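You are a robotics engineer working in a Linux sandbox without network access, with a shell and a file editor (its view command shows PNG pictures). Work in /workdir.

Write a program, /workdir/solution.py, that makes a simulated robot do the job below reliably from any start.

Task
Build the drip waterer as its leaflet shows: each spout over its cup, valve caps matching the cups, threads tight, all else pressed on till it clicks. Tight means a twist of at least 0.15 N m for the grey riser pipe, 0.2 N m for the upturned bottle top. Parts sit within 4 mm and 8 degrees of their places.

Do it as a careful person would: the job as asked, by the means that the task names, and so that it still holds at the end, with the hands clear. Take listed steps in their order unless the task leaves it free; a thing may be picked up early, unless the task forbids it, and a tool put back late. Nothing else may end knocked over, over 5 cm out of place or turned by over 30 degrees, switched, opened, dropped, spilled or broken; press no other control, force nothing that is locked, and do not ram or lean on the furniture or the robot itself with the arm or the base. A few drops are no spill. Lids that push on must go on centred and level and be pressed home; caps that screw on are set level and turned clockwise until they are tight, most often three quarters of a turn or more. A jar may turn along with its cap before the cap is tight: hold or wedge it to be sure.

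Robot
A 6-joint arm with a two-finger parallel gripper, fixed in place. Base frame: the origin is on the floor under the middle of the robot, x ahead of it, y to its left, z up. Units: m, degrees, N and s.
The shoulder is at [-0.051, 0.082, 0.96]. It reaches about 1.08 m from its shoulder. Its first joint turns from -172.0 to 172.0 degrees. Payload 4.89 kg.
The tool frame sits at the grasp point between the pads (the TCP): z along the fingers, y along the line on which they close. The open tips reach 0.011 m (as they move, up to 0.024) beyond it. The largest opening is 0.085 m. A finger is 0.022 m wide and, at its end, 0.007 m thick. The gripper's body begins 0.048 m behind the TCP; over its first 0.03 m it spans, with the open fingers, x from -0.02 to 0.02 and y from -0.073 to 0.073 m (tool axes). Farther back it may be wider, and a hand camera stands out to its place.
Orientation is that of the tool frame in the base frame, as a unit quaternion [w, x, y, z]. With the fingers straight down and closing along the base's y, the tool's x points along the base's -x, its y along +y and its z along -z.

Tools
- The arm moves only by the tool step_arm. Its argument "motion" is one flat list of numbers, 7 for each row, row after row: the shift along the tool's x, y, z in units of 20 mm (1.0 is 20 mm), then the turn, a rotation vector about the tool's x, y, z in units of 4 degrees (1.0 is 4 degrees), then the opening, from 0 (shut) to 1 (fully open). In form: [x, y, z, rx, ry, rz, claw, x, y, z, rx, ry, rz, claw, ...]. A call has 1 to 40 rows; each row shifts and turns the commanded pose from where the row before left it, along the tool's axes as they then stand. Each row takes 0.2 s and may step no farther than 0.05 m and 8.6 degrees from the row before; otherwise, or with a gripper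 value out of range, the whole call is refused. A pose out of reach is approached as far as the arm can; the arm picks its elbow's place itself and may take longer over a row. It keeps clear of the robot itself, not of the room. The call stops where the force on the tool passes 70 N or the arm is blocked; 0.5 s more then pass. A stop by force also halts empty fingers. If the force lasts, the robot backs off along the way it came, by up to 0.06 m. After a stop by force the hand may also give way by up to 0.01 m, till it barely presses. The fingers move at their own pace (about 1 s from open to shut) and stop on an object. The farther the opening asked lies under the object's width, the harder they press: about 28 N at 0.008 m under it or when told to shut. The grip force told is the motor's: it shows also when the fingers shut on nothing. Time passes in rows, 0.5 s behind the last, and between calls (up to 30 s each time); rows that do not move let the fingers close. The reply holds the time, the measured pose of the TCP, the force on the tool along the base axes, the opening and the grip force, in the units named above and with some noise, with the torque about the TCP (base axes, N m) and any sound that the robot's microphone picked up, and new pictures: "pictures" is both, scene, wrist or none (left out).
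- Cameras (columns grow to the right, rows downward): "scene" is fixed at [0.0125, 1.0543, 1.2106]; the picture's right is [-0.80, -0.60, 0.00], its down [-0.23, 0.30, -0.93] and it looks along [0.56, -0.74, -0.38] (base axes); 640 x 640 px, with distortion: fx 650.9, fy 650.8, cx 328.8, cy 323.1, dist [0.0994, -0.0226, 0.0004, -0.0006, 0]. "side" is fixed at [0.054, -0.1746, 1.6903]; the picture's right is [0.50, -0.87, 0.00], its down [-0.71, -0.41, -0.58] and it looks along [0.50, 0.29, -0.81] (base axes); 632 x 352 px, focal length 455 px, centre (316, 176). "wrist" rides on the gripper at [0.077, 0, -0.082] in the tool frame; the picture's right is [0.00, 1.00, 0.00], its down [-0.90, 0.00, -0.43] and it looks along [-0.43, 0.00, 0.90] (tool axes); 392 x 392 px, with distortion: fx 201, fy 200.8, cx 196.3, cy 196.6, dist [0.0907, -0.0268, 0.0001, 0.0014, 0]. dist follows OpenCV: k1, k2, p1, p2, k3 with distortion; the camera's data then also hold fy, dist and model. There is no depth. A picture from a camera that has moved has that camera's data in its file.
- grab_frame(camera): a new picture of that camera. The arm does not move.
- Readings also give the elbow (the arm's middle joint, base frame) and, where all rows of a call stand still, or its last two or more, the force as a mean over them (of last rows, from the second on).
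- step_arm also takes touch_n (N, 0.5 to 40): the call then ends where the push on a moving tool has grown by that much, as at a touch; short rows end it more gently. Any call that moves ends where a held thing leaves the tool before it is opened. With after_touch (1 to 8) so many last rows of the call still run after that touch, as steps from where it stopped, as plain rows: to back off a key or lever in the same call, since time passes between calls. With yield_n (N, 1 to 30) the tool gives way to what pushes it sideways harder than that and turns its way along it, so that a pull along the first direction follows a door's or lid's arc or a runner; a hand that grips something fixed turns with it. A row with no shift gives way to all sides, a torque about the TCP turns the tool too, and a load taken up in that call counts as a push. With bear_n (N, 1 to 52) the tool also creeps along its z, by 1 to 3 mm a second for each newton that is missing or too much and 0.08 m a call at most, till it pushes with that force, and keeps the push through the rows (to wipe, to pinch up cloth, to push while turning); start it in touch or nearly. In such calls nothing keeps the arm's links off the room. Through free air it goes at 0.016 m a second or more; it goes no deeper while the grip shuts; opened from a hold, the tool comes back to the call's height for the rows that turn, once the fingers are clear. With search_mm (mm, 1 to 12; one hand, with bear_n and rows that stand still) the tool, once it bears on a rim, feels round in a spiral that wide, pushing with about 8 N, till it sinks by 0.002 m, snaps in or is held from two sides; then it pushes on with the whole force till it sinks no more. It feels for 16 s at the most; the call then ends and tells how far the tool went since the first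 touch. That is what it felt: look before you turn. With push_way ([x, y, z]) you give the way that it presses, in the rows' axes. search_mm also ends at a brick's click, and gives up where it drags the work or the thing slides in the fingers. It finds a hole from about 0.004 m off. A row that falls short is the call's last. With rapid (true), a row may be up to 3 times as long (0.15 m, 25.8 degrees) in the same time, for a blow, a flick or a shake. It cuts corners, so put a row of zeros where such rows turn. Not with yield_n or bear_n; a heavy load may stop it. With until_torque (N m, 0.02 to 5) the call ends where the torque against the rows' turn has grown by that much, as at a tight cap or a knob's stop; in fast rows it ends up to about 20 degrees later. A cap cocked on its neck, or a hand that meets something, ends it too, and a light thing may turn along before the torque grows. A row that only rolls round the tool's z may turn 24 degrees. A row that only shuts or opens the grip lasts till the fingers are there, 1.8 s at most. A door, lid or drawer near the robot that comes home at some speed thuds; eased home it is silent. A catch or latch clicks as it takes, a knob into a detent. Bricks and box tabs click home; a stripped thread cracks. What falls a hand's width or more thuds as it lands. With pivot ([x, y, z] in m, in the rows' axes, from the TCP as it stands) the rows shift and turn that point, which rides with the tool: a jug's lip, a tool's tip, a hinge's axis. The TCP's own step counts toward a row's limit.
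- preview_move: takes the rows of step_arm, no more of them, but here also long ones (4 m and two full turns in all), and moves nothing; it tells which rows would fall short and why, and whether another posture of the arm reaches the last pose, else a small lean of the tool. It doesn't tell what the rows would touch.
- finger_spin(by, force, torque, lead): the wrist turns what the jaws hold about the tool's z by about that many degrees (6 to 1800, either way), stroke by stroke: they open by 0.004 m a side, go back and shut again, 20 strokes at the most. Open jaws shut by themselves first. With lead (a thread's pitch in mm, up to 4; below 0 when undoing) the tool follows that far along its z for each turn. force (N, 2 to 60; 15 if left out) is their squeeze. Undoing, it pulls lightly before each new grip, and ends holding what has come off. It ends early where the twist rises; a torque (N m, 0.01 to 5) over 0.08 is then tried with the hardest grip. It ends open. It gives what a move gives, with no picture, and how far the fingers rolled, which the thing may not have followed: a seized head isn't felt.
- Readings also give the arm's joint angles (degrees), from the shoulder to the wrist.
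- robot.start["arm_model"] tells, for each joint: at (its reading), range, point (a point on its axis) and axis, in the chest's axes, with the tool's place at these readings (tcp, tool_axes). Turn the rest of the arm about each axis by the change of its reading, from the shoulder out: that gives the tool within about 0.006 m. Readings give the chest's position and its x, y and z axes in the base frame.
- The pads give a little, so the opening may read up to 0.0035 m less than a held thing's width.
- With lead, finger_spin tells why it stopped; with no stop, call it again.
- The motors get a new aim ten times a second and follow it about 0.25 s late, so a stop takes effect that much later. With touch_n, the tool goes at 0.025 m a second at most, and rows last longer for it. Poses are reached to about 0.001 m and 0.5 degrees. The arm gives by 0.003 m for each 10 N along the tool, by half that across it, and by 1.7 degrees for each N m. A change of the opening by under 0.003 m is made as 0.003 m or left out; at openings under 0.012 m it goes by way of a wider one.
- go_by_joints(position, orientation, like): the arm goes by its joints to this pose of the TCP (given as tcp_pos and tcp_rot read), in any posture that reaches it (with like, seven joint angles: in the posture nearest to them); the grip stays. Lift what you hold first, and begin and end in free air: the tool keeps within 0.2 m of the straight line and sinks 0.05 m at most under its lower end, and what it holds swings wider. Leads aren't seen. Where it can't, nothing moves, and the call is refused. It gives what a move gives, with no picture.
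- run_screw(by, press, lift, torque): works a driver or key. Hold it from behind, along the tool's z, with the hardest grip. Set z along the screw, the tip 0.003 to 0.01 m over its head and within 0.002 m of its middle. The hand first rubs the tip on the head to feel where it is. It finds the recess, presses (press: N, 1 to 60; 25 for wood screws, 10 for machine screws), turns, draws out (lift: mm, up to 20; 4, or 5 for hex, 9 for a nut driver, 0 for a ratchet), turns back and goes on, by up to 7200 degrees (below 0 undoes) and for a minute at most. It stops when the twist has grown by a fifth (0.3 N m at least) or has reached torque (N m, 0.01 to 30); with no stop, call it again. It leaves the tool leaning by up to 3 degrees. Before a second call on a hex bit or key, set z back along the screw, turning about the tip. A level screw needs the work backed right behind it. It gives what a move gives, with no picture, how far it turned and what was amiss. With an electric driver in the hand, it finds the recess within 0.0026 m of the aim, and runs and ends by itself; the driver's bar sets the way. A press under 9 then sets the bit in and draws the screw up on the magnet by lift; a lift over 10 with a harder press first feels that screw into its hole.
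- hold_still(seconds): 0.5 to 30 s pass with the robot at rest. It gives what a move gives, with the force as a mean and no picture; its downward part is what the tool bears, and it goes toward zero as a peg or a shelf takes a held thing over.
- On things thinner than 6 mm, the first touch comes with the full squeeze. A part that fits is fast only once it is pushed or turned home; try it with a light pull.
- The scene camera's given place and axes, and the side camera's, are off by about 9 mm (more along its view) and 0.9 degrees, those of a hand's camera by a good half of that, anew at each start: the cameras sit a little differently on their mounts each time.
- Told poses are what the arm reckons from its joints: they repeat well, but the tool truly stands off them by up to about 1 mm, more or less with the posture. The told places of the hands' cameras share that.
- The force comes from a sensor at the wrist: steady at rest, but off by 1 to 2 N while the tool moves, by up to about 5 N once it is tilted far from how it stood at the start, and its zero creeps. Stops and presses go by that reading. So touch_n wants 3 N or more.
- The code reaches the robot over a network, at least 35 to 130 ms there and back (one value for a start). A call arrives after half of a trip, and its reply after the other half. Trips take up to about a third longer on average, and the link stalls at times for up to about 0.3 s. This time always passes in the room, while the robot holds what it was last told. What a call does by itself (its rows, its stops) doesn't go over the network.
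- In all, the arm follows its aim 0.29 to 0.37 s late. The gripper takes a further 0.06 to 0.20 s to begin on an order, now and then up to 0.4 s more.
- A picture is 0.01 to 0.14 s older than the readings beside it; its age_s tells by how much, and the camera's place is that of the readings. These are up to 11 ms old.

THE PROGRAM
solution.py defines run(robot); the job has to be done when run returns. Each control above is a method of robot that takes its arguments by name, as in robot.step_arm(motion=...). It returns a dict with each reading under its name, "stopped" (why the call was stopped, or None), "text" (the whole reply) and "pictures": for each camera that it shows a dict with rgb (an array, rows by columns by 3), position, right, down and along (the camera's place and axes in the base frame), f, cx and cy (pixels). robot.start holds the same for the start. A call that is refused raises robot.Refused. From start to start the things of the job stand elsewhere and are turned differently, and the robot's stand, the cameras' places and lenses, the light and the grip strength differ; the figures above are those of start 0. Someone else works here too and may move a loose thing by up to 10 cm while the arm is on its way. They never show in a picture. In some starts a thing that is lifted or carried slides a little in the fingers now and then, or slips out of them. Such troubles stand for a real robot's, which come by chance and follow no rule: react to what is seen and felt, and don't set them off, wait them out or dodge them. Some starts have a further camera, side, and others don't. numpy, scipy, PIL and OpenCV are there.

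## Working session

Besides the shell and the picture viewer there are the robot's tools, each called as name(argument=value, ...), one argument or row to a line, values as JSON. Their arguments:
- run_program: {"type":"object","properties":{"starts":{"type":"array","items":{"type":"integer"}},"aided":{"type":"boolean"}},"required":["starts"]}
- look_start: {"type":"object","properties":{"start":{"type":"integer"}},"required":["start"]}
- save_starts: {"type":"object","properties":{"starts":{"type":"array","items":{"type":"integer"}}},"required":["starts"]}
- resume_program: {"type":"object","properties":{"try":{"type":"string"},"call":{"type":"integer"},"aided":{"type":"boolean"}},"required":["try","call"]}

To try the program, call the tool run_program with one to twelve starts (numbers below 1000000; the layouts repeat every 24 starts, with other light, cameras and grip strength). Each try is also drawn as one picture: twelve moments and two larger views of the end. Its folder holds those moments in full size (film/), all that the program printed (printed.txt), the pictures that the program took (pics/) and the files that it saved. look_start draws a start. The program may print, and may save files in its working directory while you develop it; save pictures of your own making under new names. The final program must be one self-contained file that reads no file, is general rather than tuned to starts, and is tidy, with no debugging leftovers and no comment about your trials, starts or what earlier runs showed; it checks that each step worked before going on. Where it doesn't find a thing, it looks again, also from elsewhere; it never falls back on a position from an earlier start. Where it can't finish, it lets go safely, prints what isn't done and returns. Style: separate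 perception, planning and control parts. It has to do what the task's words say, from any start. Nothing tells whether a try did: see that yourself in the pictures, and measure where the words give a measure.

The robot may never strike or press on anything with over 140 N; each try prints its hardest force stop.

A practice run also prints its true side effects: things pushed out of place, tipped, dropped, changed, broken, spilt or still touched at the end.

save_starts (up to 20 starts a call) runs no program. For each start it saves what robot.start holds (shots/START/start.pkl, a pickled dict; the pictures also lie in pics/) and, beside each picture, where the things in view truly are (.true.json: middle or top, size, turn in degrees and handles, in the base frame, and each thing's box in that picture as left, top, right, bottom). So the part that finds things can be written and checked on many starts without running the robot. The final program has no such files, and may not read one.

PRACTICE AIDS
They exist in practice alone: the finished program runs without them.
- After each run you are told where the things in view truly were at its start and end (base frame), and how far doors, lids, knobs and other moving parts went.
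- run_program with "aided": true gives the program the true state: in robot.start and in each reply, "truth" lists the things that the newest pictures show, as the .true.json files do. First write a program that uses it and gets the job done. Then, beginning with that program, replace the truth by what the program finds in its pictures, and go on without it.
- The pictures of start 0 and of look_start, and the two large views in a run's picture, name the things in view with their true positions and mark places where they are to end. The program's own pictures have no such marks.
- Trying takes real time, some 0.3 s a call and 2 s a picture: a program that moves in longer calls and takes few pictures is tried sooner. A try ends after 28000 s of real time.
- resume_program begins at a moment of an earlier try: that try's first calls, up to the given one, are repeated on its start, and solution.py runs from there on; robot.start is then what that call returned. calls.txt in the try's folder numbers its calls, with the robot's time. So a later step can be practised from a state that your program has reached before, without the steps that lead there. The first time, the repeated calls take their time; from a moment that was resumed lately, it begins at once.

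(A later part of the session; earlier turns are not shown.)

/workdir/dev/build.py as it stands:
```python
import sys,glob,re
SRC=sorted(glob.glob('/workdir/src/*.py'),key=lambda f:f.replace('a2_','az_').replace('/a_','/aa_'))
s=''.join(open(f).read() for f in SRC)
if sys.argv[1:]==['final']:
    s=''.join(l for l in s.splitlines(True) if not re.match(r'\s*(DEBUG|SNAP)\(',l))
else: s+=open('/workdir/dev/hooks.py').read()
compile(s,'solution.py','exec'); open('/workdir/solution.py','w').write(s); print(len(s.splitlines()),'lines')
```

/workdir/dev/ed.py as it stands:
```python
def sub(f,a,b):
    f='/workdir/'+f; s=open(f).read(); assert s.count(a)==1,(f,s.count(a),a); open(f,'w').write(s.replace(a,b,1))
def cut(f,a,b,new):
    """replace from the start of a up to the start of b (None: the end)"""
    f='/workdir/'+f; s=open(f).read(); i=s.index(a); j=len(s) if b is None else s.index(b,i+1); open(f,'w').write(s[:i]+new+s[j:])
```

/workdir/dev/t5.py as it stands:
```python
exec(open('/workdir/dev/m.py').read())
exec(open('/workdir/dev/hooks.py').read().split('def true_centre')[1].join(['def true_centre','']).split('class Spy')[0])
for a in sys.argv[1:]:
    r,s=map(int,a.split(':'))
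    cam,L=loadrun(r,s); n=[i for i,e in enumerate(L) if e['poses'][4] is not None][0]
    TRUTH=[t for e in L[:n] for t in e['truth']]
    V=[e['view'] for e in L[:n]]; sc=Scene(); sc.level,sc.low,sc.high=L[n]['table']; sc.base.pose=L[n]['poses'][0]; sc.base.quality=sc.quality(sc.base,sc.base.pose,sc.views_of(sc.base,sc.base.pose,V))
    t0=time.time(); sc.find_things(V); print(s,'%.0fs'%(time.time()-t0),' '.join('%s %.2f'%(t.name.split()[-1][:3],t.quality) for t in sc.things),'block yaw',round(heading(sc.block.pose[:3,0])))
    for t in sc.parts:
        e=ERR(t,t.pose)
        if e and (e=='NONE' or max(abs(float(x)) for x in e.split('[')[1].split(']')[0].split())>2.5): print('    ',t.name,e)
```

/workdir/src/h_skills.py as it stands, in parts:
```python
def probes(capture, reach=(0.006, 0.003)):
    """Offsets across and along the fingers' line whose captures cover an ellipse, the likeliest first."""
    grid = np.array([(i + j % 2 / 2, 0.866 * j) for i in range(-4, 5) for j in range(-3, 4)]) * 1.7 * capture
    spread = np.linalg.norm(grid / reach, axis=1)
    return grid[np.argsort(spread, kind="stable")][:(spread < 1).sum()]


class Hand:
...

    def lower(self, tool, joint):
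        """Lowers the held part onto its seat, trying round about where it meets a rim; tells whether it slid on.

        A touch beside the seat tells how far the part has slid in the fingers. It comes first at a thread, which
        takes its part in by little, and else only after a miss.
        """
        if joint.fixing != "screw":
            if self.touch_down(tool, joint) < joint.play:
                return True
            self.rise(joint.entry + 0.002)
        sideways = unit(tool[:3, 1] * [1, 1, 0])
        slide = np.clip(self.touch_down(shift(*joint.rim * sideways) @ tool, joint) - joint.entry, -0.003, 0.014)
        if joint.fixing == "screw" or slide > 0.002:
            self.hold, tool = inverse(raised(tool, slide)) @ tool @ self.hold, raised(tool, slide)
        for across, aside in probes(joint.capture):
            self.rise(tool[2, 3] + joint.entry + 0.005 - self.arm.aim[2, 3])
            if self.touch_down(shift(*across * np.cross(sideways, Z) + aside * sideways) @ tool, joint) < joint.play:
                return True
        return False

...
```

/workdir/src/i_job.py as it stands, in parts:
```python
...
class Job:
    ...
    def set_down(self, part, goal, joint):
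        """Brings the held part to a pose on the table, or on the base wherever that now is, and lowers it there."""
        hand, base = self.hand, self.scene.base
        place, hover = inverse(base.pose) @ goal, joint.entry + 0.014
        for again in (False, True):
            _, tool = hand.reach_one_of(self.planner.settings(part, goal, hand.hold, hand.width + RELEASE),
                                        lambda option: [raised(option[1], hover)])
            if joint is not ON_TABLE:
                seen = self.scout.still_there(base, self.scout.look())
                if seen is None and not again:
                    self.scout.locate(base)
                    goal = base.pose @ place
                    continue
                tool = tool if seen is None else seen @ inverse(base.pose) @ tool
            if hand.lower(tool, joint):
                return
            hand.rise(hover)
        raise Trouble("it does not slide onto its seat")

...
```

```bash
cd /workdir; awk '/===== bottle/{n++} /===== lid/{exit} n' runs/027_start73/debug.txt | grep -v "ends\|checked" | cut -c1-170; echo; grep -B6 -A24 "lowered.* 19.3" runs/027_start77/debug.txt | grep -v "ends\|checked"| cut -c1-150; echo;  grep -B6 -A22 "lowered.* 13.5\]" runs/027_start82/debug.txt | grep -v "ends\|checked"| cut -c1-150
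```

```text
  1067s #557 ===== bottle top
  1079s #566 confirm bottle top 0.66 moved [ 0.0004 -0.0005  0.    ] 
  1083s #568 grasp (0.085, 0.008, 0.008, 0, inf) 30
  1083s #569 check bottle top [0. 0. 0.] 
  1097s #577 check base [0.8 0.3 0. ] ERR [-1.9  0.1 -0.8] tilt 0/0 yaw -0.2
  1103s #579 lowered [-0.2  0.4 28.9] [0.8, -1.4, 2.0]
  1111s #582 lowered [ 0.  -0.2 11.6] [-0.3, -2.3, 0.0]
  1120s #585 lowered [ 0.9  0.6 11.7] [1.0, -1.7, 0.8]
  1128s #588 lowered [-1.2 -1.  11.9] [-2.2, -4.5, 1.2]
  1136s #591 lowered [ 0.4  0.9 11.8] [0.3, 1.1, 1.4]
  1144s #594 lowered [ 1.4 -1.3 12. ] [3.2, -3.4, 0.7]
  1152s #597 lowered [-1.4  0.5 12. ] [-1.2, -1.3, 0.2]
  1160s #600 lowered [ 0.4 -1.3 12.2] [-1.5, -4.9, 2.1]
  1168s #603 lowered [-0.1  1.1 15. ] [0.0, -2.2, 0.6]
  1175s #606 lowered [ 0.2 -0.1 15.2] [0.3, -1.9, 1.4]
  1183s #609 lowered [-0.3  0.4 15. ] [-0.5, -1.5, 1.8]
  1190s #612 lowered [ 1.9 -0.3 12.5] [5.8, -1.0, -3.8]
  1199s #615 lowered [-0.5 -0.  15.4] [-0.2, -2.2, 1.3]
  1206s #618 lowered [-0.2  0.3 15.4] [0.5, -2.0, 0.1]
  1214s #621 lowered [ 0.1  0.1 15.5] [0.7, -1.9, 0.9]
  1222s #624 lowered [-0.7 -0.3 15.3] [-0.7, -2.4, 1.2]
  1230s #627 lowered [ 0.8  0.5 15.6] [-0.1, -1.7, 0.5]
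  1237s #630 lowered [ 0.1 -0.3 15.3] [0.3, -2.5, 0.1]
  1245s #633 lowered [-0.   0.2 15.4] [0.0, -2.7, 0.6]
  1253s #636 lowered [-0.2 -0.4 15.2] [-0.7, -2.6, 0.2]
  1260s #639 lowered [-0.4  0.1 15.5] [-0.2, -2.7, 0.3]
  1268s #642 lowered [ 0.2  0.4 15.3] [-0.3, -2.6, 0.2]
  1271s #646 check base [0.9 0.6 0. ] ERR [-1.9  0.4 -0.8] tilt 0/0 yaw -0.1
  1277s #648 lowered [-0.   0.3 31.2] [-0.1, -2.6, 0.9]
  1285s #651 lowered [-0.3 -0.5  9.8] [-0.2, -2.9, 0.2]
  1313s #658 stroke 37 2.5 over seat 7.3 0.02 [0.34, -0.02, 0.06] [0.4, -0.9, 6.6]
  1338s #662 stroke 37 2.5 over seat 4.8 0.01 [0.38, -0.32, 0.06] [1.1, -3.7, 4.1]
  1361s #666 stroke 37 2.5 over seat 2.3 0.0 [0.5, 0.1, 0.05] [1.8, -5.3, 4.3]
  1374s #670 TEXT stopped in row 22: the torque grew by the amount asked; the commanded pose is now the measured one
  1391s #678 twists [0.14 0.17 0.2  0.23 0.25 0.26 0.27 0.29]
  1391s #678 stroke 23 1.3 over seat 1.0 0.0 [0.2, 0.06, 0.29] [2.9, -3.2, -0.1]
  1394s #681 check bottle top [0. 0. 0.] 

  262s #156 confirm white cup 0.57 moved [ 0.0005 -0.0001  0.    ] ERR [ 1.2 -0.9 -0.4] tilt 0/0 yaw -2.8
  270s #158 grasp (0.033, 0.009, 0.008, 0, inf) 210
  270s #159 check white cup [0. 0. 0.] ERR [ 1.2 -0.9 -0.4] tilt 0/0 yaw -2.8
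  290s #168 check base [0. 0. 0.] ERR [-0.1 -1.  -0.4] tilt 0/0 yaw -0.4
  294s #170 lowered [-0.2  0.6 19.3] [0.6, 0.8, 1.1]
  298s #173 lowered [ 0.2 -0.3 26.7] [-0.5, 0.5, 0.9]
  304s #176 lowered [-0.  -0.2  5.1] [0.7, 0.4, 0.6]
  309s #179 lowered [-0.1  0.2  5.2] [0.1, 0.1, 1.4]
  314s #182 lowered [-0.5 -0.8 11.1] [-0.5, -0.1, 0.2]
  318s #185 lowered [ 0.1  0.4 10.2] [0.4, 0.6, 0.0]
  324s #188 lowered [1.  0.1 5.1] [0.8, 0.5, 0.1]
  329s #191 lowered [-1.1 -0.3 10.4] [-0.2, 0.5, -0.5]
  334s #194 lowered [ 0.4 -0.7  5.3] [0.5, -0.5, 1.0]
  339s #197 lowered [0.1 1.3 7.7] [0.5, 1.3, 0.0]
  344s #200 lowered [-0.1 -0.2 13.1] [-0.2, 1.0, 0.7]
  348s #203 lowered [-0.6  0.1  9.8] [0.2, 1.2, 0.5]
  354s #206 lowered [1.5 0.5 5. ] [2.4, 2.3, 0.6]
  358s #209 lowered [-0.4 -0.3 12.9] [0.2, 0.2, 0.0]
  362s #212 lowered [-0.5  0.  12.9] [0.7, 1.4, 0.8]
  365s #216 check base [0. 0. 0.] ERR [-0.1 -1.  -0.4] tilt 0/0 yaw -0.4
  372s #218 lowered [-0.3  0.1  4.8] [0.1, 0.1, 1.1]
  376s #221 lowered [ 1.  -0.3 12.5] [0.1, 0.0, 1.1]
  383s #224 lowered [-0.3  0.2  0.4] [0.8, 0.2, 0.9]
  400s #235 confirm white cup 0.52 moved [0.002  0.0007 0.    ] ERR [ 1.9 -0.3 -0.4] tilt 0/0 yaw -0.7
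  400s #235 ===== red valve cap
  412s #244 confirm red valve cap 0.73 moved [-0.0002 -0.0003  0.    ] ERR [ 0.7 -1.1  0.1] tilt 0/0
  419s #246 grasp (0.012, 0.004, 0.008, 0, inf) 330

  111s #74 confirm red cup 0.59 moved [ 0.0001 -0.0003  0.    ] ERR [0.1 1.3 0.2] tilt 0/0 yaw -3.2
  116s #76 grasp (0.033, 0.009, 0.008, 0, inf) 195
  116s #77 check red cup [0. 0. 0.] ERR [0.1 1.3 0.2] tilt 0/0 yaw -3.2
  130s #85 check base [-0.4  0.   0. ] ERR [0.3 1.1 0.2] tilt 0/0 yaw -0.1
  135s #87 lowered [ 0.3  1.  13.5] [0.8, 0.7, 0.8]
  142s #90 lowered [-0.3  0.1  8.7] [0.3, 0.5, 0.8]
  147s #93 lowered [ 0.4 -0.2  8.5] [0.1, 0.4, 0.8]
  152s #96 lowered [-0.1  0.5  9.4] [0.2, 0.7, 1.1]
  157s #99 lowered [-0.6 -0.9  6.6] [-0.6, -0.1, -0.1]
  162s #102 lowered [1.2 0.4 8.5] [0.1, 1.2, 0.9]
  168s #105 lowered [-0.6  0.2  6.9] [0.3, 0.6, 1.3]
  173s #108 lowered [-0.7 -0.6  6.5] [-0.7, 0.3, -0.8]
  179s #111 lowered [ 0.8 -0.5  6.6] [0.0, -0.3, 0.6]
  184s #114 lowered [0.3 1.5 9.1] [0.9, 0.2, 0.4]
  189s #117 lowered [-0.4 -0.6  8.8] [-0.4, -0.2, 0.7]
  194s #120 lowered [0.7 0.9 8.3] [0.7, 0.6, 0.7]
  199s #123 lowered [ 1.  -0.   7.4] [1.8, 0.4, 0.2]
  204s #126 lowered [-1.8 -0.1  7.4] [-1.3, 0.9, 0.2]
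  209s #129 lowered [ 1.  -0.3  8.7] [0.2, -0.2, 0.5]
  212s #133 check base [-0.6  0.2  0. ] ERR [0.1 1.3 0.2] tilt 0/0 yaw -0.1
  220s #135 lowered [-0.  -0.3  0.9] [0.1, 0.3, 0.8]
  236s #146 confirm red cup 0.55 moved [-0.0001 -0.0002  0.    ] ERR [ 0.4 -0.   0.2] tilt 0/0 yaw -1.4
  236s #146 ===== yellow cup
  249s #155 confirm yellow cup 0.54 moved [ 0.0012 -0.0005  0.    ] ERR [0.3 0.5 0.2] tilt 0/0 yaw -0.9
  253s #157 grasp (0.033, 0.009, 0.008, 0, inf) 240
```

```bash
cd /workdir; python - <<'EOF'
exec(open('dev/ed.py').read())
sub('src/h_skills.py',"def lower(self, tool, joint):","def lower(self, tool, joint, tries):")
sub('src/h_skills.py',"-0.003, 0.014)","-0.003, 0.02)")
sub('src/h_skills.py',"in probes(joint.capture):","in probes(joint.capture)[:tries]:")
sub('src/i_job.py',"for again in (False, True):","for tries in (7, 14, 21):")
sub('src/i_job.py',"if seen is None and not again:","if seen is None and tries == 7:")
sub('src/i_job.py',"hand.lower(tool, joint)","hand.lower(tool, joint, tries)")
EOF
python dev/build.py; python dev/t5.py 27:78 27:92 27:82 27:73 23:21 27:79
```

```text
2295 lines
78 15s bas 0.76 lea 0.51 rac 0.78 blo 0.80 cup 0.65 cup 0.62 cup 0.64 cup 0.60 cap 0.83 cap 0.80 cap 0.86 cap 0.72 spo 0.43 spo 0.44 spo 0.47 spo 0.44 cap 0.62 pip 0.70 str 0.70 top 0.69 lid 0.81 block yaw 90
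92 7s bas 0.78 lea 0.62 rac 0.86 blo 0.81 cup 0.63 cup 0.67 cup 0.65 cup 0.65 cap 0.90 cap 0.82 cap 0.83 cap 0.29 spo 0.43 spo 0.43 spo 0.45 spo 0.46 cap 0.78 pip 0.74 str 0.74 top 0.76 lid 0.81 block yaw 84
     white valve cap ERR [ 584.8 -589.3    0.6] tilt 0/0
82 8s bas 0.76 lea 0.59 rac 0.75 blo 0.78 cup 0.57 cup 0.58 cup 0.61 cup 0.58 cap 0.77 cap 0.75 cap 0.81 cap 0.71 spo 0.37 spo 0.43 spo 0.44 spo 0.43 cap 0.58 pip 0.51 str 0.74 top 0.66 lid 0.78 block yaw 90
73 9s bas 0.79 lea 0.53 rac 0.79 blo 0.80 cup 0.65 cup 0.58 cup 0.61 cup 0.61 cap 0.78 cap 0.81 cap 0.83 cap 0.75 spo 0.40 spo 0.42 spo 0.43 spo 0.49 cap 0.65 pip 0.63 str 0.72 top 0.64 lid 0.80 block yaw 82
     yellow cup ERR [-2.6 -0.3 -0.8] tilt 0/0 yaw 0.9
     blue valve cap ERR [-2.7 -0.6 -0.3] tilt 0/0
     riser pipe ERR [-2.8 -0.  -0.9] tilt 93/93
21 9s bas 0.75 lea 0.55 rac 0.81 blo 0.79 cup 0.63 cup 0.61 cup 0.69 cup 0.59 cap 0.82 cap 0.84 cap 0.88 cap 0.81 spo 0.46 spo 0.44 spo 0.48 spo 0.49 cap 0.64 pip 0.63 str 0.68 top 0.80 lid 0.82 block yaw 90
79 9s bas 0.81 lea 0.51 rac 0.80 blo 0.89 cup 0.67 cup 0.68 cup 0.58 cup 0.58 cap 0.84 cap 0.81 cap 0.83 cap 0.68 spo 0.42 spo 0.45 spo 0.44 spo 0.43 cap 0.77 pip 0.68 str 0.80 top 0.61 lid 0.81 block yaw 90
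```

run_program(
  starts=[116,119,102,115,96,99,100,104,107,108,110,112],
  aided=true,
)

```text
start 116: the program ran to its end; ended at 1419 s after 715 calls; force stops 0; side effects: none; picture: runs/028_start116/film.png
truly, at the start (base frame, m): slate waterer base middle [0.612, 0.348, 0.749], turned -178.0 degrees; red succulent cup middle [0.327, 0.436, 0.757], turned 75.0 degrees; orange strainer middle [0.397, 0.594, 0.74], turned 77.0 degrees; blue succulent cup middle [0.397, -0.037, 0.757], turned -163.0 degrees; white succulent cup middle [0.33, 0.554, 0.757], turned -66.0 degrees; yellow succulent cup middle [0.39, 0.896, 0.757], turned 16.0 degrees; blue valve cap middle [0.544, 0.584, 0.73], turned 26.0 degrees; yellow valve cap middle [0.498, 0.588, 0.73], turned -15.0 degrees; copper spout middle [0.588, 0.106, 0.787], turned -164.0 degrees; copper spout middle [0.53, 0.089, 0.787], turned -164.0 degrees; copper spout middle [0.645, 0.123, 0.787], turned -164.0 degrees; white valve cap middle [0.259, 0.703, 0.73], turned -128.0 degrees; copper spout middle [0.703, 0.14, 0.787], turned -164.0 degrees; black drain cap middle [0.274, 0.084, 0.73], turned 89.0 degrees; grey riser pipe middle [0.42, 0.806, 0.735], turned 7.0 degrees; red valve cap middle [0.318, 0.35, 0.73], turned 55.0 degrees
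truly, at the end (base frame, m): slate waterer base middle [0.575, 0.346, 0.749], turned -179.0 degrees; red succulent cup middle [0.664, 0.398, 0.775], turned 122.0 degrees; orange strainer middle [0.742, 0.293, 0.87], turned 64.0 degrees; blue succulent cup middle [0.515, 0.394, 0.775], turned 121.0 degrees; white succulent cup middle [0.44, 0.392, 0.775], turned 121.0 degrees; yellow succulent cup middle [0.589, 0.396, 0.775], turned 120.0 degrees; blue valve cap middle [0.522, 0.288, 0.775], turned 27.0 degrees; yellow valve cap middle [0.597, 0.29, 0.775], turned 1.0 degrees; copper spout middle [0.596, 0.357, 0.82], turned 180.0 degrees; copper spout middle [0.671, 0.358, 0.82], turned 179.0 degrees; copper spout middle [0.521, 0.355, 0.82], turned -180.0 degrees; white valve cap middle [0.447, 0.286, 0.775], turned -145.0 degrees; copper spout middle [0.445, 0.353, 0.82], turned -179.0 degrees; black drain cap middle [0.399, 0.285, 0.774], turned 17.0 degrees; grey riser pipe middle [0.742, 0.293, 0.819], turned -132.0 degrees; red valve cap middle [0.672, 0.292, 0.775], turned 73.0 degrees
END [] robot 1418s real 1170s cpu 62s pics 157

start 119: the program ran to its end; ended at 1283 s after 657 calls; force stops 0; side effects: none; picture: runs/028_start119/film.png
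truly, at the start (base frame, m): slate waterer base middle [0.723, 0.199, 0.749], turned -177.0 degrees; red succulent cup middle [0.474, 0.038, 0.757], turned 12.0 degrees; orange strainer middle [0.512, 0.526, 0.728], turned 74.0 degrees; blue succulent cup middle [0.46, -0.062, 0.757], turned 147.0 degrees; white succulent cup middle [0.442, 0.557, 0.757], turned -141.0 degrees; yellow succulent cup middle [0.519, 0.41, 0.757], turned -26.0 degrees; blue valve cap middle [0.721, 0.449, 0.73], turned 98.0 degrees; yellow valve cap middle [0.801, 0.077, 0.73], turned 128.0 degrees; copper spout middle [0.667, -0.051, 0.787], turned -179.0 degrees; copper spout middle [0.607, -0.052, 0.787], turned -179.0 degrees; copper spout middle [0.727, -0.05, 0.787], turned -179.0 degrees; white valve cap middle [0.517, 0.502, 0.73], turned -8.0 degrees; copper spout middle [0.787, -0.049, 0.787], turned -179.0 degrees; black drain cap middle [0.697, 0.324, 0.73], turned 35.0 degrees; grey riser pipe middle [0.638, 0.427, 0.735], turned 103.0 degrees; red valve cap middle [0.507, 0.634, 0.73], turned -162.0 degrees
truly, at the end (base frame, m): slate waterer base middle [0.686, 0.198, 0.749], turned -178.0 degrees; red succulent cup middle [0.775, 0.249, 0.775], turned 121.0 degrees; orange strainer middle [0.851, 0.147, 0.87], turned -111.0 degrees; blue succulent cup middle [0.625, 0.245, 0.775], turned 124.0 degrees; white succulent cup middle [0.549, 0.243, 0.775], turned 121.0 degrees; yellow succulent cup middle [0.7, 0.248, 0.775], turned 120.0 degrees; blue valve cap middle [0.632, 0.14, 0.775], turned 25.0 degrees; yellow valve cap middle [0.707, 0.142, 0.775], turned 104.0 degrees; copper spout middle [0.631, 0.207, 0.82], turned -180.0 degrees; copper spout middle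 [0.555, 0.204, 0.82], turned -178.0 degrees; copper spout middle [0.706, 0.209, 0.82], turned -179.0 degrees; white valve cap middle [0.557, 0.138, 0.775], turned -157.0 degrees; copper spout middle [0.78, 0.211, 0.82], turned -178.0 degrees; black drain cap middle [0.509, 0.136, 0.774], turned 88.0 degrees; grey riser pipe middle [0.852, 0.147, 0.819], turned -148.0 degrees; red valve cap middle [0.782, 0.145, 0.775], turned 51.0 degrees
END [] robot 1283s real 1099s cpu 80s pics 153

start 102: the program ran to its end; ended at 1279 s after 679 calls; force stops 0; side effects: none; picture: runs/028_start102/film.png
truly, at the start (base frame, m): slate waterer base middle [0.706, 0.287, 0.749], turned -91.0 degrees; red succulent cup middle [0.952, 0.109, 0.757], turned 7.0 degrees; orange strainer middle [0.592, 0.658, 0.74], turned -17.0 degrees; blue succulent cup middle [0.55, 0.246, 0.757], turned 120.0 degrees; white succulent cup middle [0.661, 0.561, 0.757], turned -11.0 degrees; yellow succulent cup middle [0.517, 0.629, 0.757], turned -80.0 degrees; blue valve cap middle [0.516, 0.151, 0.73], turned 16.0 degrees; yellow valve cap middle [0.545, 0.051, 0.73], turned -23.0 degrees; copper spout middle [0.692, -0.056, 0.787], turned 159.0 degrees; copper spout middle [0.636, -0.034, 0.787], turned 159.0 degrees; copper spout middle [0.748, -0.077, 0.787], turned 159.0 degrees; white valve cap middle [0.586, 0.603, 0.73], turned 50.0 degrees; copper spout middle [0.804, -0.099, 0.787], turned 159.0 degrees; black drain cap middle [0.838, 0.227, 0.73], turned -15.0 degrees; grey riser pipe middle [0.499, 0.388, 0.735], turned -38.0 degrees; red valve cap middle [0.588, 0.441, 0.73], turned 64.0 degrees
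truly, at the end (base frame, m): slate waterer base middle [0.706, 0.285, 0.749], turned -91.0 degrees; red succulent cup middle [0.658, 0.377, 0.775], turned -153.0 degrees; orange strainer middle [0.764, 0.45, 0.87], turned -41.0 degrees; blue succulent cup middle [0.656, 0.226, 0.775], turned -148.0 degrees; white succulent cup middle [0.655, 0.152, 0.775], turned -154.0 degrees; yellow succulent cup middle [0.657, 0.301, 0.775], turned -148.0 degrees; blue valve cap middle [0.762, 0.23, 0.775], turned 31.0 degrees; yellow valve cap middle [0.762, 0.305, 0.775], turned 6.0 degrees; copper spout middle [0.695, 0.231, 0.82], turned -91.0 degrees; copper spout middle [0.694, 0.155, 0.82], turned -90.0 degrees; copper spout middle [0.696, 0.306, 0.82], turned -91.0 degrees; white valve cap middle [0.761, 0.155, 0.775], turned 6.0 degrees; copper spout middle [0.696, 0.38, 0.82], turned -89.0 degrees; black drain cap middle [0.76, 0.107, 0.774], turned -43.0 degrees; grey riser pipe middle [0.764, 0.45, 0.819], turned 164.0 degrees; red valve cap middle [0.763, 0.38, 0.775], turned 53.0 degrees
END [] robot 1279s real 1091s cpu 61s pics 157

start 115: the program ran to its end; ended at 1275 s after 663 calls; force stops 0; side effects: none; picture: runs/028_start115/film.png
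truly, at the start (base frame, m): slate waterer base middle [0.523, 0.38, 0.749], turned -90.0 degrees; red succulent cup middle [0.34, 0.245, 0.757], turned -25.0 degrees; orange strainer middle [0.408, 0.698, 0.728], turned -141.0 degrees; blue succulent cup middle [0.309, 0.031, 0.757], turned -133.0 degrees; white succulent cup middle [0.382, 0.655, 0.757], turned -138.0 degrees; yellow succulent cup middle [0.493, 0.915, 0.757], turned 148.0 degrees; blue valve cap middle [0.349, 0.528, 0.73], turned 19.0 degrees; yellow valve cap middle [0.332, 0.424, 0.73], turned -32.0 degrees; copper spout middle [0.558, 0.024, 0.787], turned -173.0 degrees; copper spout middle [0.499, 0.017, 0.787], turned -173.0 degrees; copper spout middle [0.618, 0.031, 0.787], turned -173.0 degrees; white valve cap middle [0.272, 0.423, 0.73], turned -59.0 degrees; copper spout middle [0.678, 0.039, 0.787], turned -173.0 degrees; black drain cap middle [0.415, 0.447, 0.73], turned -98.0 degrees; grey riser pipe middle [0.334, 0.83, 0.735], turned -177.0 degrees; red valve cap middle [0.34, 0.751, 0.73], turned 162.0 degrees
truly, at the end (base frame, m): slate waterer base middle [0.522, 0.38, 0.749], turned -90.0 degrees; red succulent cup middle [0.473, 0.47, 0.775], turned -151.0 degrees; orange strainer middle [0.578, 0.545, 0.87], turned 41.0 degrees; blue succulent cup middle [0.471, 0.321, 0.775], turned -151.0 degrees; white succulent cup middle [0.471, 0.246, 0.775], turned -150.0 degrees; yellow succulent cup middle [0.473, 0.395, 0.775], turned -148.0 degrees; blue valve cap middle [0.578, 0.325, 0.775], turned -10.0 degrees; yellow valve cap middle [0.579, 0.4, 0.775], turned -48.0 degrees; copper spout middle [0.512, 0.325, 0.82], turned -90.0 degrees; copper spout middle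 [0.511, 0.25, 0.82], turned -89.0 degrees; copper spout middle [0.512, 0.4, 0.82], turned -90.0 degrees; white valve cap middle [0.578, 0.25, 0.775], turned -89.0 degrees; copper spout middle [0.512, 0.475, 0.82], turned -90.0 degrees; black drain cap middle [0.578, 0.202, 0.774], turned -51.0 degrees; grey riser pipe middle [0.579, 0.545, 0.819], turned -41.0 degrees; red valve cap middle [0.579, 0.475, 0.775], turned 177.0 degrees
END [] robot 1274s real 1101s cpu 73s pics 156

start 96: the program ran to its end; ended at 1247 s after 658 calls; force stops 0; side effects: none; picture: runs/028_start96/film.png
truly, at the start (base frame, m): slate waterer base middle [0.62, 0.204, 0.749], turned -92.0 degrees; red succulent cup middle [0.406, -0.097, 0.757], turned 76.0 degrees; orange strainer middle [0.645, 0.45, 0.74], turned -66.0 degrees; blue succulent cup middle [0.413, 0.014, 0.757], turned -83.0 degrees; white succulent cup middle [0.418, 0.495, 0.757], turned -23.0 degrees; yellow succulent cup middle [0.529, 0.538, 0.757], turned -82.0 degrees; blue valve cap middle [0.5, 0.162, 0.73], turned -142.0 degrees; yellow valve cap middle [0.359, 0.239, 0.73], turned -57.0 degrees; copper spout middle [0.619, -0.139, 0.787], turned 160.0 degrees; copper spout middle [0.562, -0.119, 0.787], turned 160.0 degrees; copper spout middle [0.675, -0.16, 0.787], turned 160.0 degrees; white valve cap middle [0.458, 0.239, 0.73], turned 160.0 degrees; copper spout middle [0.732, -0.18, 0.787], turned 160.0 degrees; black drain cap middle [0.4, 0.162, 0.73], turned -84.0 degrees; grey riser pipe middle [0.465, 0.345, 0.735], turned -44.0 degrees; red valve cap middle [0.422, 0.088, 0.73], turned 96.0 degrees
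truly, at the end (base frame, m): slate waterer base middle [0.621, 0.204, 0.749], turned -92.0 degrees; red succulent cup middle [0.574, 0.297, 0.775], turned -150.0 degrees; orange strainer middle [0.682, 0.367, 0.87], turned -99.0 degrees; blue succulent cup middle [0.569, 0.147, 0.775], turned -153.0 degrees; white succulent cup middle [0.566, 0.072, 0.775], turned -154.0 degrees; yellow succulent cup middle [0.571, 0.222, 0.775], turned -154.0 degrees; blue valve cap middle [0.674, 0.147, 0.775], turned -161.0 degrees; yellow valve cap middle [0.677, 0.222, 0.775], turned -63.0 degrees; copper spout middle [0.608, 0.149, 0.82], turned -92.0 degrees; copper spout middle [0.605, 0.075, 0.82], turned -93.0 degrees; copper spout middle [0.611, 0.225, 0.82], turned -92.0 degrees; white valve cap middle [0.672, 0.072, 0.775], turned 141.0 degrees; copper spout middle [0.614, 0.3, 0.82], turned -92.0 degrees; black drain cap middle [0.67, 0.024, 0.774], turned -92.0 degrees; grey riser pipe middle [0.683, 0.367, 0.819], turned 151.0 degrees; red valve cap middle [0.68, 0.297, 0.775], turned 121.0 degrees
END [] robot 1247s real 1059s cpu 65s pics 155

start 99: the program ran to its end; ended at 1256 s after 689 calls; force stops 0; side effects: none; picture: runs/028_start99/film.png
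truly, at the start (base frame, m): slate waterer base middle [0.478, 0.182, 0.749], turned -99.0 degrees; red succulent cup middle [0.274, 0.09, 0.757], turned 148.0 degrees; orange strainer middle [0.563, 0.423, 0.74], turned -29.0 degrees; blue succulent cup middle [0.337, -0.154, 0.757], turned -119.0 degrees; white succulent cup middle [0.299, 0.384, 0.757], turned 46.0 degrees; yellow succulent cup middle [0.485, 0.572, 0.757], turned -93.0 degrees; blue valve cap middle [0.262, 0.173, 0.73], turned 18.0 degrees; yellow valve cap middle [0.276, 0.263, 0.73], turned 123.0 degrees; copper spout middle [0.532, -0.142, 0.787], turned -175.0 degrees; copper spout middle [0.472, -0.147, 0.787], turned -175.0 degrees; copper spout middle [0.591, -0.136, 0.787], turned -175.0 degrees; white valve cap middle [0.32, -0.036, 0.73], turned -82.0 degrees; copper spout middle [0.651, -0.131, 0.787], turned -175.0 degrees; black drain cap middle [0.277, -0.073, 0.73], turned -93.0 degrees; grey riser pipe middle [0.433, 0.473, 0.735], turned 178.0 degrees; red valve cap middle [0.625, 0.179, 0.73], turned -15.0 degrees
truly, at the end (base frame, m): slate waterer base middle [0.478, 0.183, 0.749], turned -99.0 degrees; red succulent cup middle [0.442, 0.279, 0.775], turned -159.0 degrees; orange strainer middle [0.558, 0.338, 0.87], turned -44.0 degrees; blue succulent cup middle [0.421, 0.132, 0.775], turned -160.0 degrees; white succulent cup middle [0.409, 0.058, 0.775], turned -157.0 degrees; yellow succulent cup middle [0.432, 0.205, 0.775], turned -158.0 degrees; blue valve cap middle [0.525, 0.12, 0.775], turned -8.0 degrees; yellow valve cap middle [0.536, 0.194, 0.775], turned 96.0 degrees; copper spout middle [0.459, 0.129, 0.82], turned -98.0 degrees; copper spout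 middle [0.448, 0.055, 0.82], turned -98.0 degrees; copper spout middle [0.471, 0.205, 0.82], turned -101.0 degrees; white valve cap middle [0.514, 0.046, 0.775], turned -57.0 degrees; copper spout middle [0.482, 0.278, 0.82], turned -98.0 degrees; black drain cap middle [0.507, -0.002, 0.774], turned -40.0 degrees; grey riser pipe middle [0.558, 0.337, 0.819], turned 26.0 degrees; red valve cap middle [0.548, 0.268, 0.775], turned 2.0 degrees
END [] robot 1256s real 1056s cpu 56s pics 162

start 100: the program ran to its end; ended at 1268 s after 643 calls; force stops 0; side effects: none; picture: runs/028_start100/film.png
truly, at the start (base frame, m): slate waterer base middle [0.565, 0.172, 0.749], turned -91.0 degrees; red succulent cup middle [0.384, -0.074, 0.757], turned 145.0 degrees; orange strainer middle [0.591, 0.618, 0.74], turned -124.0 degrees; blue succulent cup middle [0.373, -0.209, 0.757], turned 94.0 degrees; white succulent cup middle [0.454, 0.448, 0.757], turned -6.0 degrees; yellow succulent cup middle [0.358, 0.534, 0.757], turned -177.0 degrees; blue valve cap middle [0.45, 0.308, 0.73], turned 25.0 degrees; yellow valve cap middle [0.754, 0.176, 0.73], turned -148.0 degrees; copper spout middle [0.56, -0.174, 0.787], turned 165.0 degrees; copper spout middle [0.502, -0.158, 0.787], turned 165.0 degrees; copper spout middle [0.618, -0.189, 0.787], turned 165.0 degrees; white valve cap middle [0.376, 0.242, 0.73], turned 111.0 degrees; copper spout middle [0.676, -0.205, 0.787], turned 165.0 degrees; black drain cap middle [0.388, 0.357, 0.73], turned 24.0 degrees; grey riser pipe middle [0.501, 0.516, 0.775], turned -59.0 degrees; red valve cap middle [0.433, 0.2, 0.73], turned -89.0 degrees
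truly, at the end (base frame, m): slate waterer base middle [0.565, 0.172, 0.749], turned -91.0 degrees; red succulent cup middle [0.518, 0.263, 0.775], turned -150.0 degrees; orange strainer middle [0.626, 0.335, 0.87], turned -163.0 degrees; blue succulent cup middle [0.514, 0.113, 0.775], turned -151.0 degrees; white succulent cup middle [0.513, 0.039, 0.775], turned -153.0 degrees; yellow succulent cup middle [0.517, 0.188, 0.775], turned -151.0 degrees; blue valve cap middle [0.62, 0.115, 0.775], turned 9.0 degrees; yellow valve cap middle [0.622, 0.19, 0.775], turned -154.0 degrees; copper spout middle [0.554, 0.117, 0.82], turned -91.0 degrees; copper spout middle [0.552, 0.042, 0.82], turned -92.0 degrees; copper spout middle [0.555, 0.192, 0.82], turned -92.0 degrees; white valve cap middle [0.618, 0.04, 0.775], turned 73.0 degrees; copper spout middle [0.557, 0.267, 0.82], turned -91.0 degrees; black drain cap middle [0.617, -0.008, 0.774], turned -11.0 degrees; grey riser pipe middle [0.625, 0.335, 0.819], turned -77.0 degrees; red valve cap middle [0.624, 0.265, 0.775], turned -87.0 degrees
END [] robot 1268s real 1048s cpu 57s pics 153

start 104: the program ran to its end; ended at 1268 s after 665 calls; force stops 0; side effects: none; picture: runs/028_start104/film.png
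truly, at the start (base frame, m): slate waterer base middle [0.705, 0.25, 0.749], turned -90.0 degrees; red succulent cup middle [0.531, 0.177, 0.757], turned 41.0 degrees; orange strainer middle [0.547, 0.447, 0.74], turned 20.0 degrees; blue succulent cup middle [0.502, -0.07, 0.757], turned -89.0 degrees; white succulent cup middle [0.487, 0.529, 0.757], turned 171.0 degrees; yellow succulent cup middle [0.673, 0.656, 0.757], turned 130.0 degrees; blue valve cap middle [0.505, 0.392, 0.73], turned 131.0 degrees; yellow valve cap middle [0.516, 0.046, 0.73], turned 9.0 degrees; copper spout middle [0.806, -0.1, 0.787], turned 175.0 degrees; copper spout middle [0.746, -0.095, 0.787], turned 175.0 degrees; copper spout middle [0.866, -0.105, 0.787], turned 175.0 degrees; white valve cap middle [0.577, 0.25, 0.73], turned 84.0 degrees; copper spout middle [0.925, -0.111, 0.787], turned 175.0 degrees; black drain cap middle [0.589, 0.44, 0.73], turned 104.0 degrees; grey riser pipe middle [0.589, 0.552, 0.735], turned -88.0 degrees; red valve cap middle [0.903, 0.224, 0.73], turned 46.0 degrees
truly, at the end (base frame, m): slate waterer base middle [0.705, 0.25, 0.749], turned -90.0 degrees; red succulent cup middle [0.655, 0.34, 0.775], turned -150.0 degrees; orange strainer middle [0.761, 0.415, 0.87], turned 1.0 degrees; blue succulent cup middle [0.656, 0.191, 0.775], turned -152.0 degrees; white succulent cup middle [0.656, 0.115, 0.775], turned -150.0 degrees; yellow succulent cup middle [0.656, 0.266, 0.775], turned -149.0 degrees; blue valve cap middle [0.761, 0.195, 0.775], turned 102.0 degrees; yellow valve cap middle [0.761, 0.27, 0.775], turned 38.0 degrees; copper spout middle [0.694, 0.27, 0.82], turned -90.0 degrees; copper spout middle [0.694, 0.345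, 0.82], turned -90.0 degrees; copper spout middle [0.695, 0.195, 0.82], turned -91.0 degrees; white valve cap middle [0.761, 0.12, 0.775], turned 67.0 degrees; copper spout middle [0.695, 0.12, 0.82], turned -90.0 degrees; black drain cap middle [0.761, 0.072, 0.774], turned 87.0 degrees; grey riser pipe middle [0.761, 0.415, 0.819], turned -54.0 degrees; red valve cap middle [0.761, 0.345, 0.775], turned 60.0 degrees
END [] robot 1268s real 1059s cpu 63s pics 156

start 107: the program ran to its end; ended at 1231 s after 654 calls; force stops 0; side effects: none; picture: runs/028_start107/film.png
truly, at the start (base frame, m): slate waterer base middle [0.608, 0.197, 0.749], turned -91.0 degrees; red succulent cup middle [0.425, -0.087, 0.757], turned -178.0 degrees; orange strainer middle [0.358, 0.479, 0.74], turned -91.0 degrees; blue succulent cup middle [0.455, 0.09, 0.757], turned -88.0 degrees; white succulent cup middle [0.531, 0.479, 0.757], turned 10.0 degrees; yellow succulent cup middle [0.458, 0.238, 0.757], turned 64.0 degrees; blue valve cap middle [0.75, 0.155, 0.73], turned 160.0 degrees; yellow valve cap middle [0.355, 0.063, 0.73], turned -177.0 degrees; copper spout middle [0.574, -0.121, 0.787], turned 178.0 degrees; copper spout middle [0.514, -0.119, 0.787], turned 178.0 degrees; copper spout middle [0.634, -0.123, 0.787], turned 178.0 degrees; white valve cap middle [0.456, 0.022, 0.73], turned -75.0 degrees; copper spout middle [0.694, -0.125, 0.787], turned 178.0 degrees; black drain cap middle [0.793, 0.077, 0.73], turned 81.0 degrees; grey riser pipe middle [0.573, 0.584, 0.735], turned 95.0 degrees; red valve cap middle [0.438, 0.336, 0.73], turned -55.0 degrees
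truly, at the end (base frame, m): slate waterer base middle [0.609, 0.197, 0.749], turned -91.0 degrees; red succulent cup middle [0.561, 0.289, 0.775], turned -150.0 degrees; orange strainer middle [0.668, 0.361, 0.87], turned -129.0 degrees; blue succulent cup middle [0.558, 0.139, 0.775], turned -152.0 degrees; white succulent cup middle [0.557, 0.064, 0.775], turned -153.0 degrees; yellow succulent cup middle [0.559, 0.213, 0.775], turned -150.0 degrees; blue valve cap middle [0.663, 0.141, 0.775], turned 158.0 degrees; yellow valve cap middle [0.665, 0.216, 0.775], turned -154.0 degrees; copper spout middle [0.597, 0.143, 0.82], turned -93.0 degrees; copper spout middle [0.595, 0.068, 0.82], turned -92.0 degrees; copper spout middle [0.598, 0.218, 0.82], turned -92.0 degrees; white valve cap middle [0.661, 0.066, 0.775], turned -67.0 degrees; copper spout middle [0.6, 0.292, 0.82], turned -92.0 degrees; black drain cap middle [0.66, 0.018, 0.774], turned 81.0 degrees; grey riser pipe middle [0.669, 0.36, 0.819], turned 173.0 degrees; red valve cap middle [0.667, 0.291, 0.775], turned -72.0 degrees
END [] robot 1230s real 1045s cpu 57s pics 153

start 108: the program ran to its end; ended at 2584 s after 1210 calls; force stops 0; side effects: none; picture: runs/028_start108/film.png
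truly, at the start (base frame, m): slate waterer base middle [0.699, 0.242, 0.749], turned -93.0 degrees; red succulent cup middle [0.524, 0.025, 0.757], turned 116.0 degrees; orange strainer middle [0.542, 0.581, 0.74], turned 128.0 degrees; blue succulent cup middle [0.571, -0.127, 0.757], turned 129.0 degrees; white succulent cup middle [0.5, 0.466, 0.757], turned -151.0 degrees; yellow succulent cup middle [0.65, 0.578, 0.757], turned -62.0 degrees; blue valve cap middle [0.791, 0.486, 0.73], turned -76.0 degrees; yellow valve cap middle [0.481, 0.305, 0.73], turned 129.0 degrees; copper spout middle [0.849, -0.089, 0.787], turned 177.0 degrees; copper spout middle [0.789, -0.086, 0.787], turned 177.0 degrees; copper spout middle [0.909, -0.092, 0.787], turned 177.0 degrees; white valve cap middle [0.55, 0.268, 0.73], turned 59.0 degrees; copper spout middle [0.969, -0.095, 0.787], turned 177.0 degrees; black drain cap middle [0.554, 0.361, 0.73], turned 140.0 degrees; grey riser pipe middle [0.653, 0.492, 0.735], turned 174.0 degrees; red valve cap middle [0.54, 0.109, 0.73], turned 77.0 degrees
truly, at the end (base frame, m): slate waterer base middle [0.699, 0.242, 0.749], turned -93.0 degrees; red succulent cup middle [0.655, 0.335, 0.775], turned -153.0 degrees; orange strainer middle [0.765, 0.404, 0.87], turned 101.0 degrees; blue succulent cup middle [0.647, 0.185, 0.775], turned -151.0 degrees; white succulent cup middle [0.642, 0.11, 0.775], turned -150.0 degrees; yellow succulent cup middle [0.651, 0.26, 0.775], turned -155.0 degrees; blue valve cap middle [0.752, 0.184, 0.775], turned -153.0 degrees; yellow valve cap middle [0.756, 0.259, 0.775], turned 124.0 degrees; copper spout middle [0.694, 0.338, 0.82], turned -94.0 degrees; copper spout middle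 [0.674, 0.346, 0.752], turned 43.0 degrees; copper spout middle [0.69, 0.261, 0.82], turned -90.0 degrees; white valve cap middle [0.747, 0.109, 0.775], turned 43.0 degrees; copper spout middle [0.686, 0.194, 0.82], turned -106.0 degrees; black drain cap middle [0.744, 0.061, 0.774], turned 85.0 degrees; grey riser pipe middle [0.765, 0.404, 0.819], turned -64.0 degrees; red valve cap middle [0.761, 0.334, 0.775], turned 90.0 degrees
END ["white cup's spout"] robot 2584s real 2978s cpu 1132s pics 266

start 110: the program ran to its end; ended at 1214 s after 652 calls; force stops 0; side effects: none; picture: runs/028_start110/film.png
truly, at the start (base frame, m): slate waterer base middle [0.708, 0.233, 0.749], turned -88.0 degrees; red succulent cup middle [0.561, 0.066, 0.757], turned -58.0 degrees; orange strainer middle [0.577, 0.516, 0.74], turned 65.0 degrees; blue succulent cup middle [0.562, -0.07, 0.757], turned 150.0 degrees; white succulent cup middle [0.462, 0.168, 0.757], turned -84.0 degrees; yellow succulent cup middle [0.567, 0.699, 0.757], turned -33.0 degrees; blue valve cap middle [0.507, 0.471, 0.73], turned 37.0 degrees; yellow valve cap middle [0.838, 0.135, 0.73], turned 72.0 degrees; copper spout middle [0.762, -0.126, 0.787], turned -162.0 degrees; copper spout middle [0.705, -0.145, 0.787], turned -162.0 degrees; copper spout middle [0.819, -0.107, 0.787], turned -162.0 degrees; white valve cap middle [0.588, 0.208, 0.73], turned 27.0 degrees; copper spout middle [0.876, -0.088, 0.787], turned -162.0 degrees; black drain cap middle [0.53, 0.224, 0.73], turned -4.0 degrees; grey riser pipe middle [0.479, 0.342, 0.735], turned 130.0 degrees; red valve cap middle [0.586, 0.288, 0.73], turned 156.0 degrees
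truly, at the end (base frame, m): slate waterer base middle [0.707, 0.233, 0.749], turned -88.0 degrees; red succulent cup middle [0.656, 0.321, 0.775], turned -150.0 degrees; orange strainer middle [0.757, 0.4, 0.87], turned 43.0 degrees; blue succulent cup middle [0.661, 0.17, 0.775], turned -145.0 degrees; white succulent cup middle [0.662, 0.097, 0.775], turned -149.0 degrees; yellow succulent cup middle [0.658, 0.247, 0.775], turned -149.0 degrees; blue valve cap middle [0.765, 0.18, 0.775], turned 10.0 degrees; yellow valve cap middle [0.763, 0.255, 0.775], turned 86.0 degrees; copper spout middle [0.699, 0.177, 0.82], turned -87.0 degrees; copper spout middle [0.702, 0.102, 0.82], turned -87.0 degrees; copper spout middle [0.696, 0.252, 0.82], turned -87.0 degrees; white valve cap middle [0.768, 0.105, 0.775], turned 15.0 degrees; copper spout middle [0.693, 0.327, 0.82], turned -87.0 degrees; black drain cap middle [0.77, 0.057, 0.774], turned -15.0 degrees; grey riser pipe middle [0.757, 0.4, 0.819], turned 167.0 degrees; red valve cap middle [0.76, 0.33, 0.775], turned 152.0 degrees
END [] robot 1214s real 1013s cpu 64s pics 154

start 112: the program ran to its end; ended at 1365 s after 716 calls; force stops 0; side effects: none; picture: runs/028_start112/film.png
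truly, at the start (base frame, m): slate waterer base middle [0.562, 0.215, 0.749], turned -90.0 degrees; red succulent cup middle [0.775, 0.091, 0.757], turned 52.0 degrees; orange strainer middle [0.492, 0.729, 0.74], turned -52.0 degrees; blue succulent cup middle [0.407, -0.017, 0.757], turned -160.0 degrees; white succulent cup middle [0.456, 0.527, 0.757], turned -133.0 degrees; yellow succulent cup middle [0.349, 0.606, 0.757], turned -88.0 degrees; blue valve cap middle [0.431, 0.323, 0.73], turned -103.0 degrees; yellow valve cap middle [0.416, 0.094, 0.73], turned 69.0 degrees; copper spout middle [0.615, -0.104, 0.787], turned -173.0 degrees; copper spout middle [0.556, -0.112, 0.787], turned -173.0 degrees; copper spout middle [0.675, -0.097, 0.787], turned -173.0 degrees; white valve cap middle [0.31, 0.445, 0.73], turned -19.0 degrees; copper spout middle [0.734, -0.089, 0.787], turned -173.0 degrees; black drain cap middle [0.325, -0.045, 0.73], turned -70.0 degrees; grey riser pipe middle [0.416, 0.412, 0.735], turned -102.0 degrees; red valve cap middle [0.322, 0.38, 0.73], turned -136.0 degrees
truly, at the end (base frame, m): slate waterer base middle [0.562, 0.215, 0.749], turned -90.0 degrees; red succulent cup middle [0.511, 0.304, 0.775], turned -147.0 degrees; orange strainer middle [0.617, 0.38, 0.87], turned -83.0 degrees; blue succulent cup middle [0.512, 0.156, 0.775], turned -151.0 degrees; white succulent cup middle [0.513, 0.081, 0.775], turned -149.0 degrees; yellow succulent cup middle [0.512, 0.232, 0.775], turned -150.0 degrees; blue valve cap middle [0.618, 0.161, 0.775], turned -89.0 degrees; yellow valve cap middle [0.618, 0.236, 0.775], turned 86.0 degrees; copper spout middle [0.551, 0.16, 0.82], turned -89.0 degrees; copper spout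 middle [0.551, 0.085, 0.82], turned -89.0 degrees; copper spout middle [0.551, 0.235, 0.82], turned -90.0 degrees; white valve cap middle [0.618, 0.086, 0.775], turned -66.0 degrees; copper spout middle [0.551, 0.311, 0.82], turned -90.0 degrees; black drain cap middle [0.618, 0.038, 0.774], turned -66.0 degrees; grey riser pipe middle [0.617, 0.381, 0.819], turned -45.0 degrees; red valve cap middle [0.617, 0.311, 0.775], turned -152.0 degrees
END [] robot 1365s real 1137s cpu 57s pics 158
```

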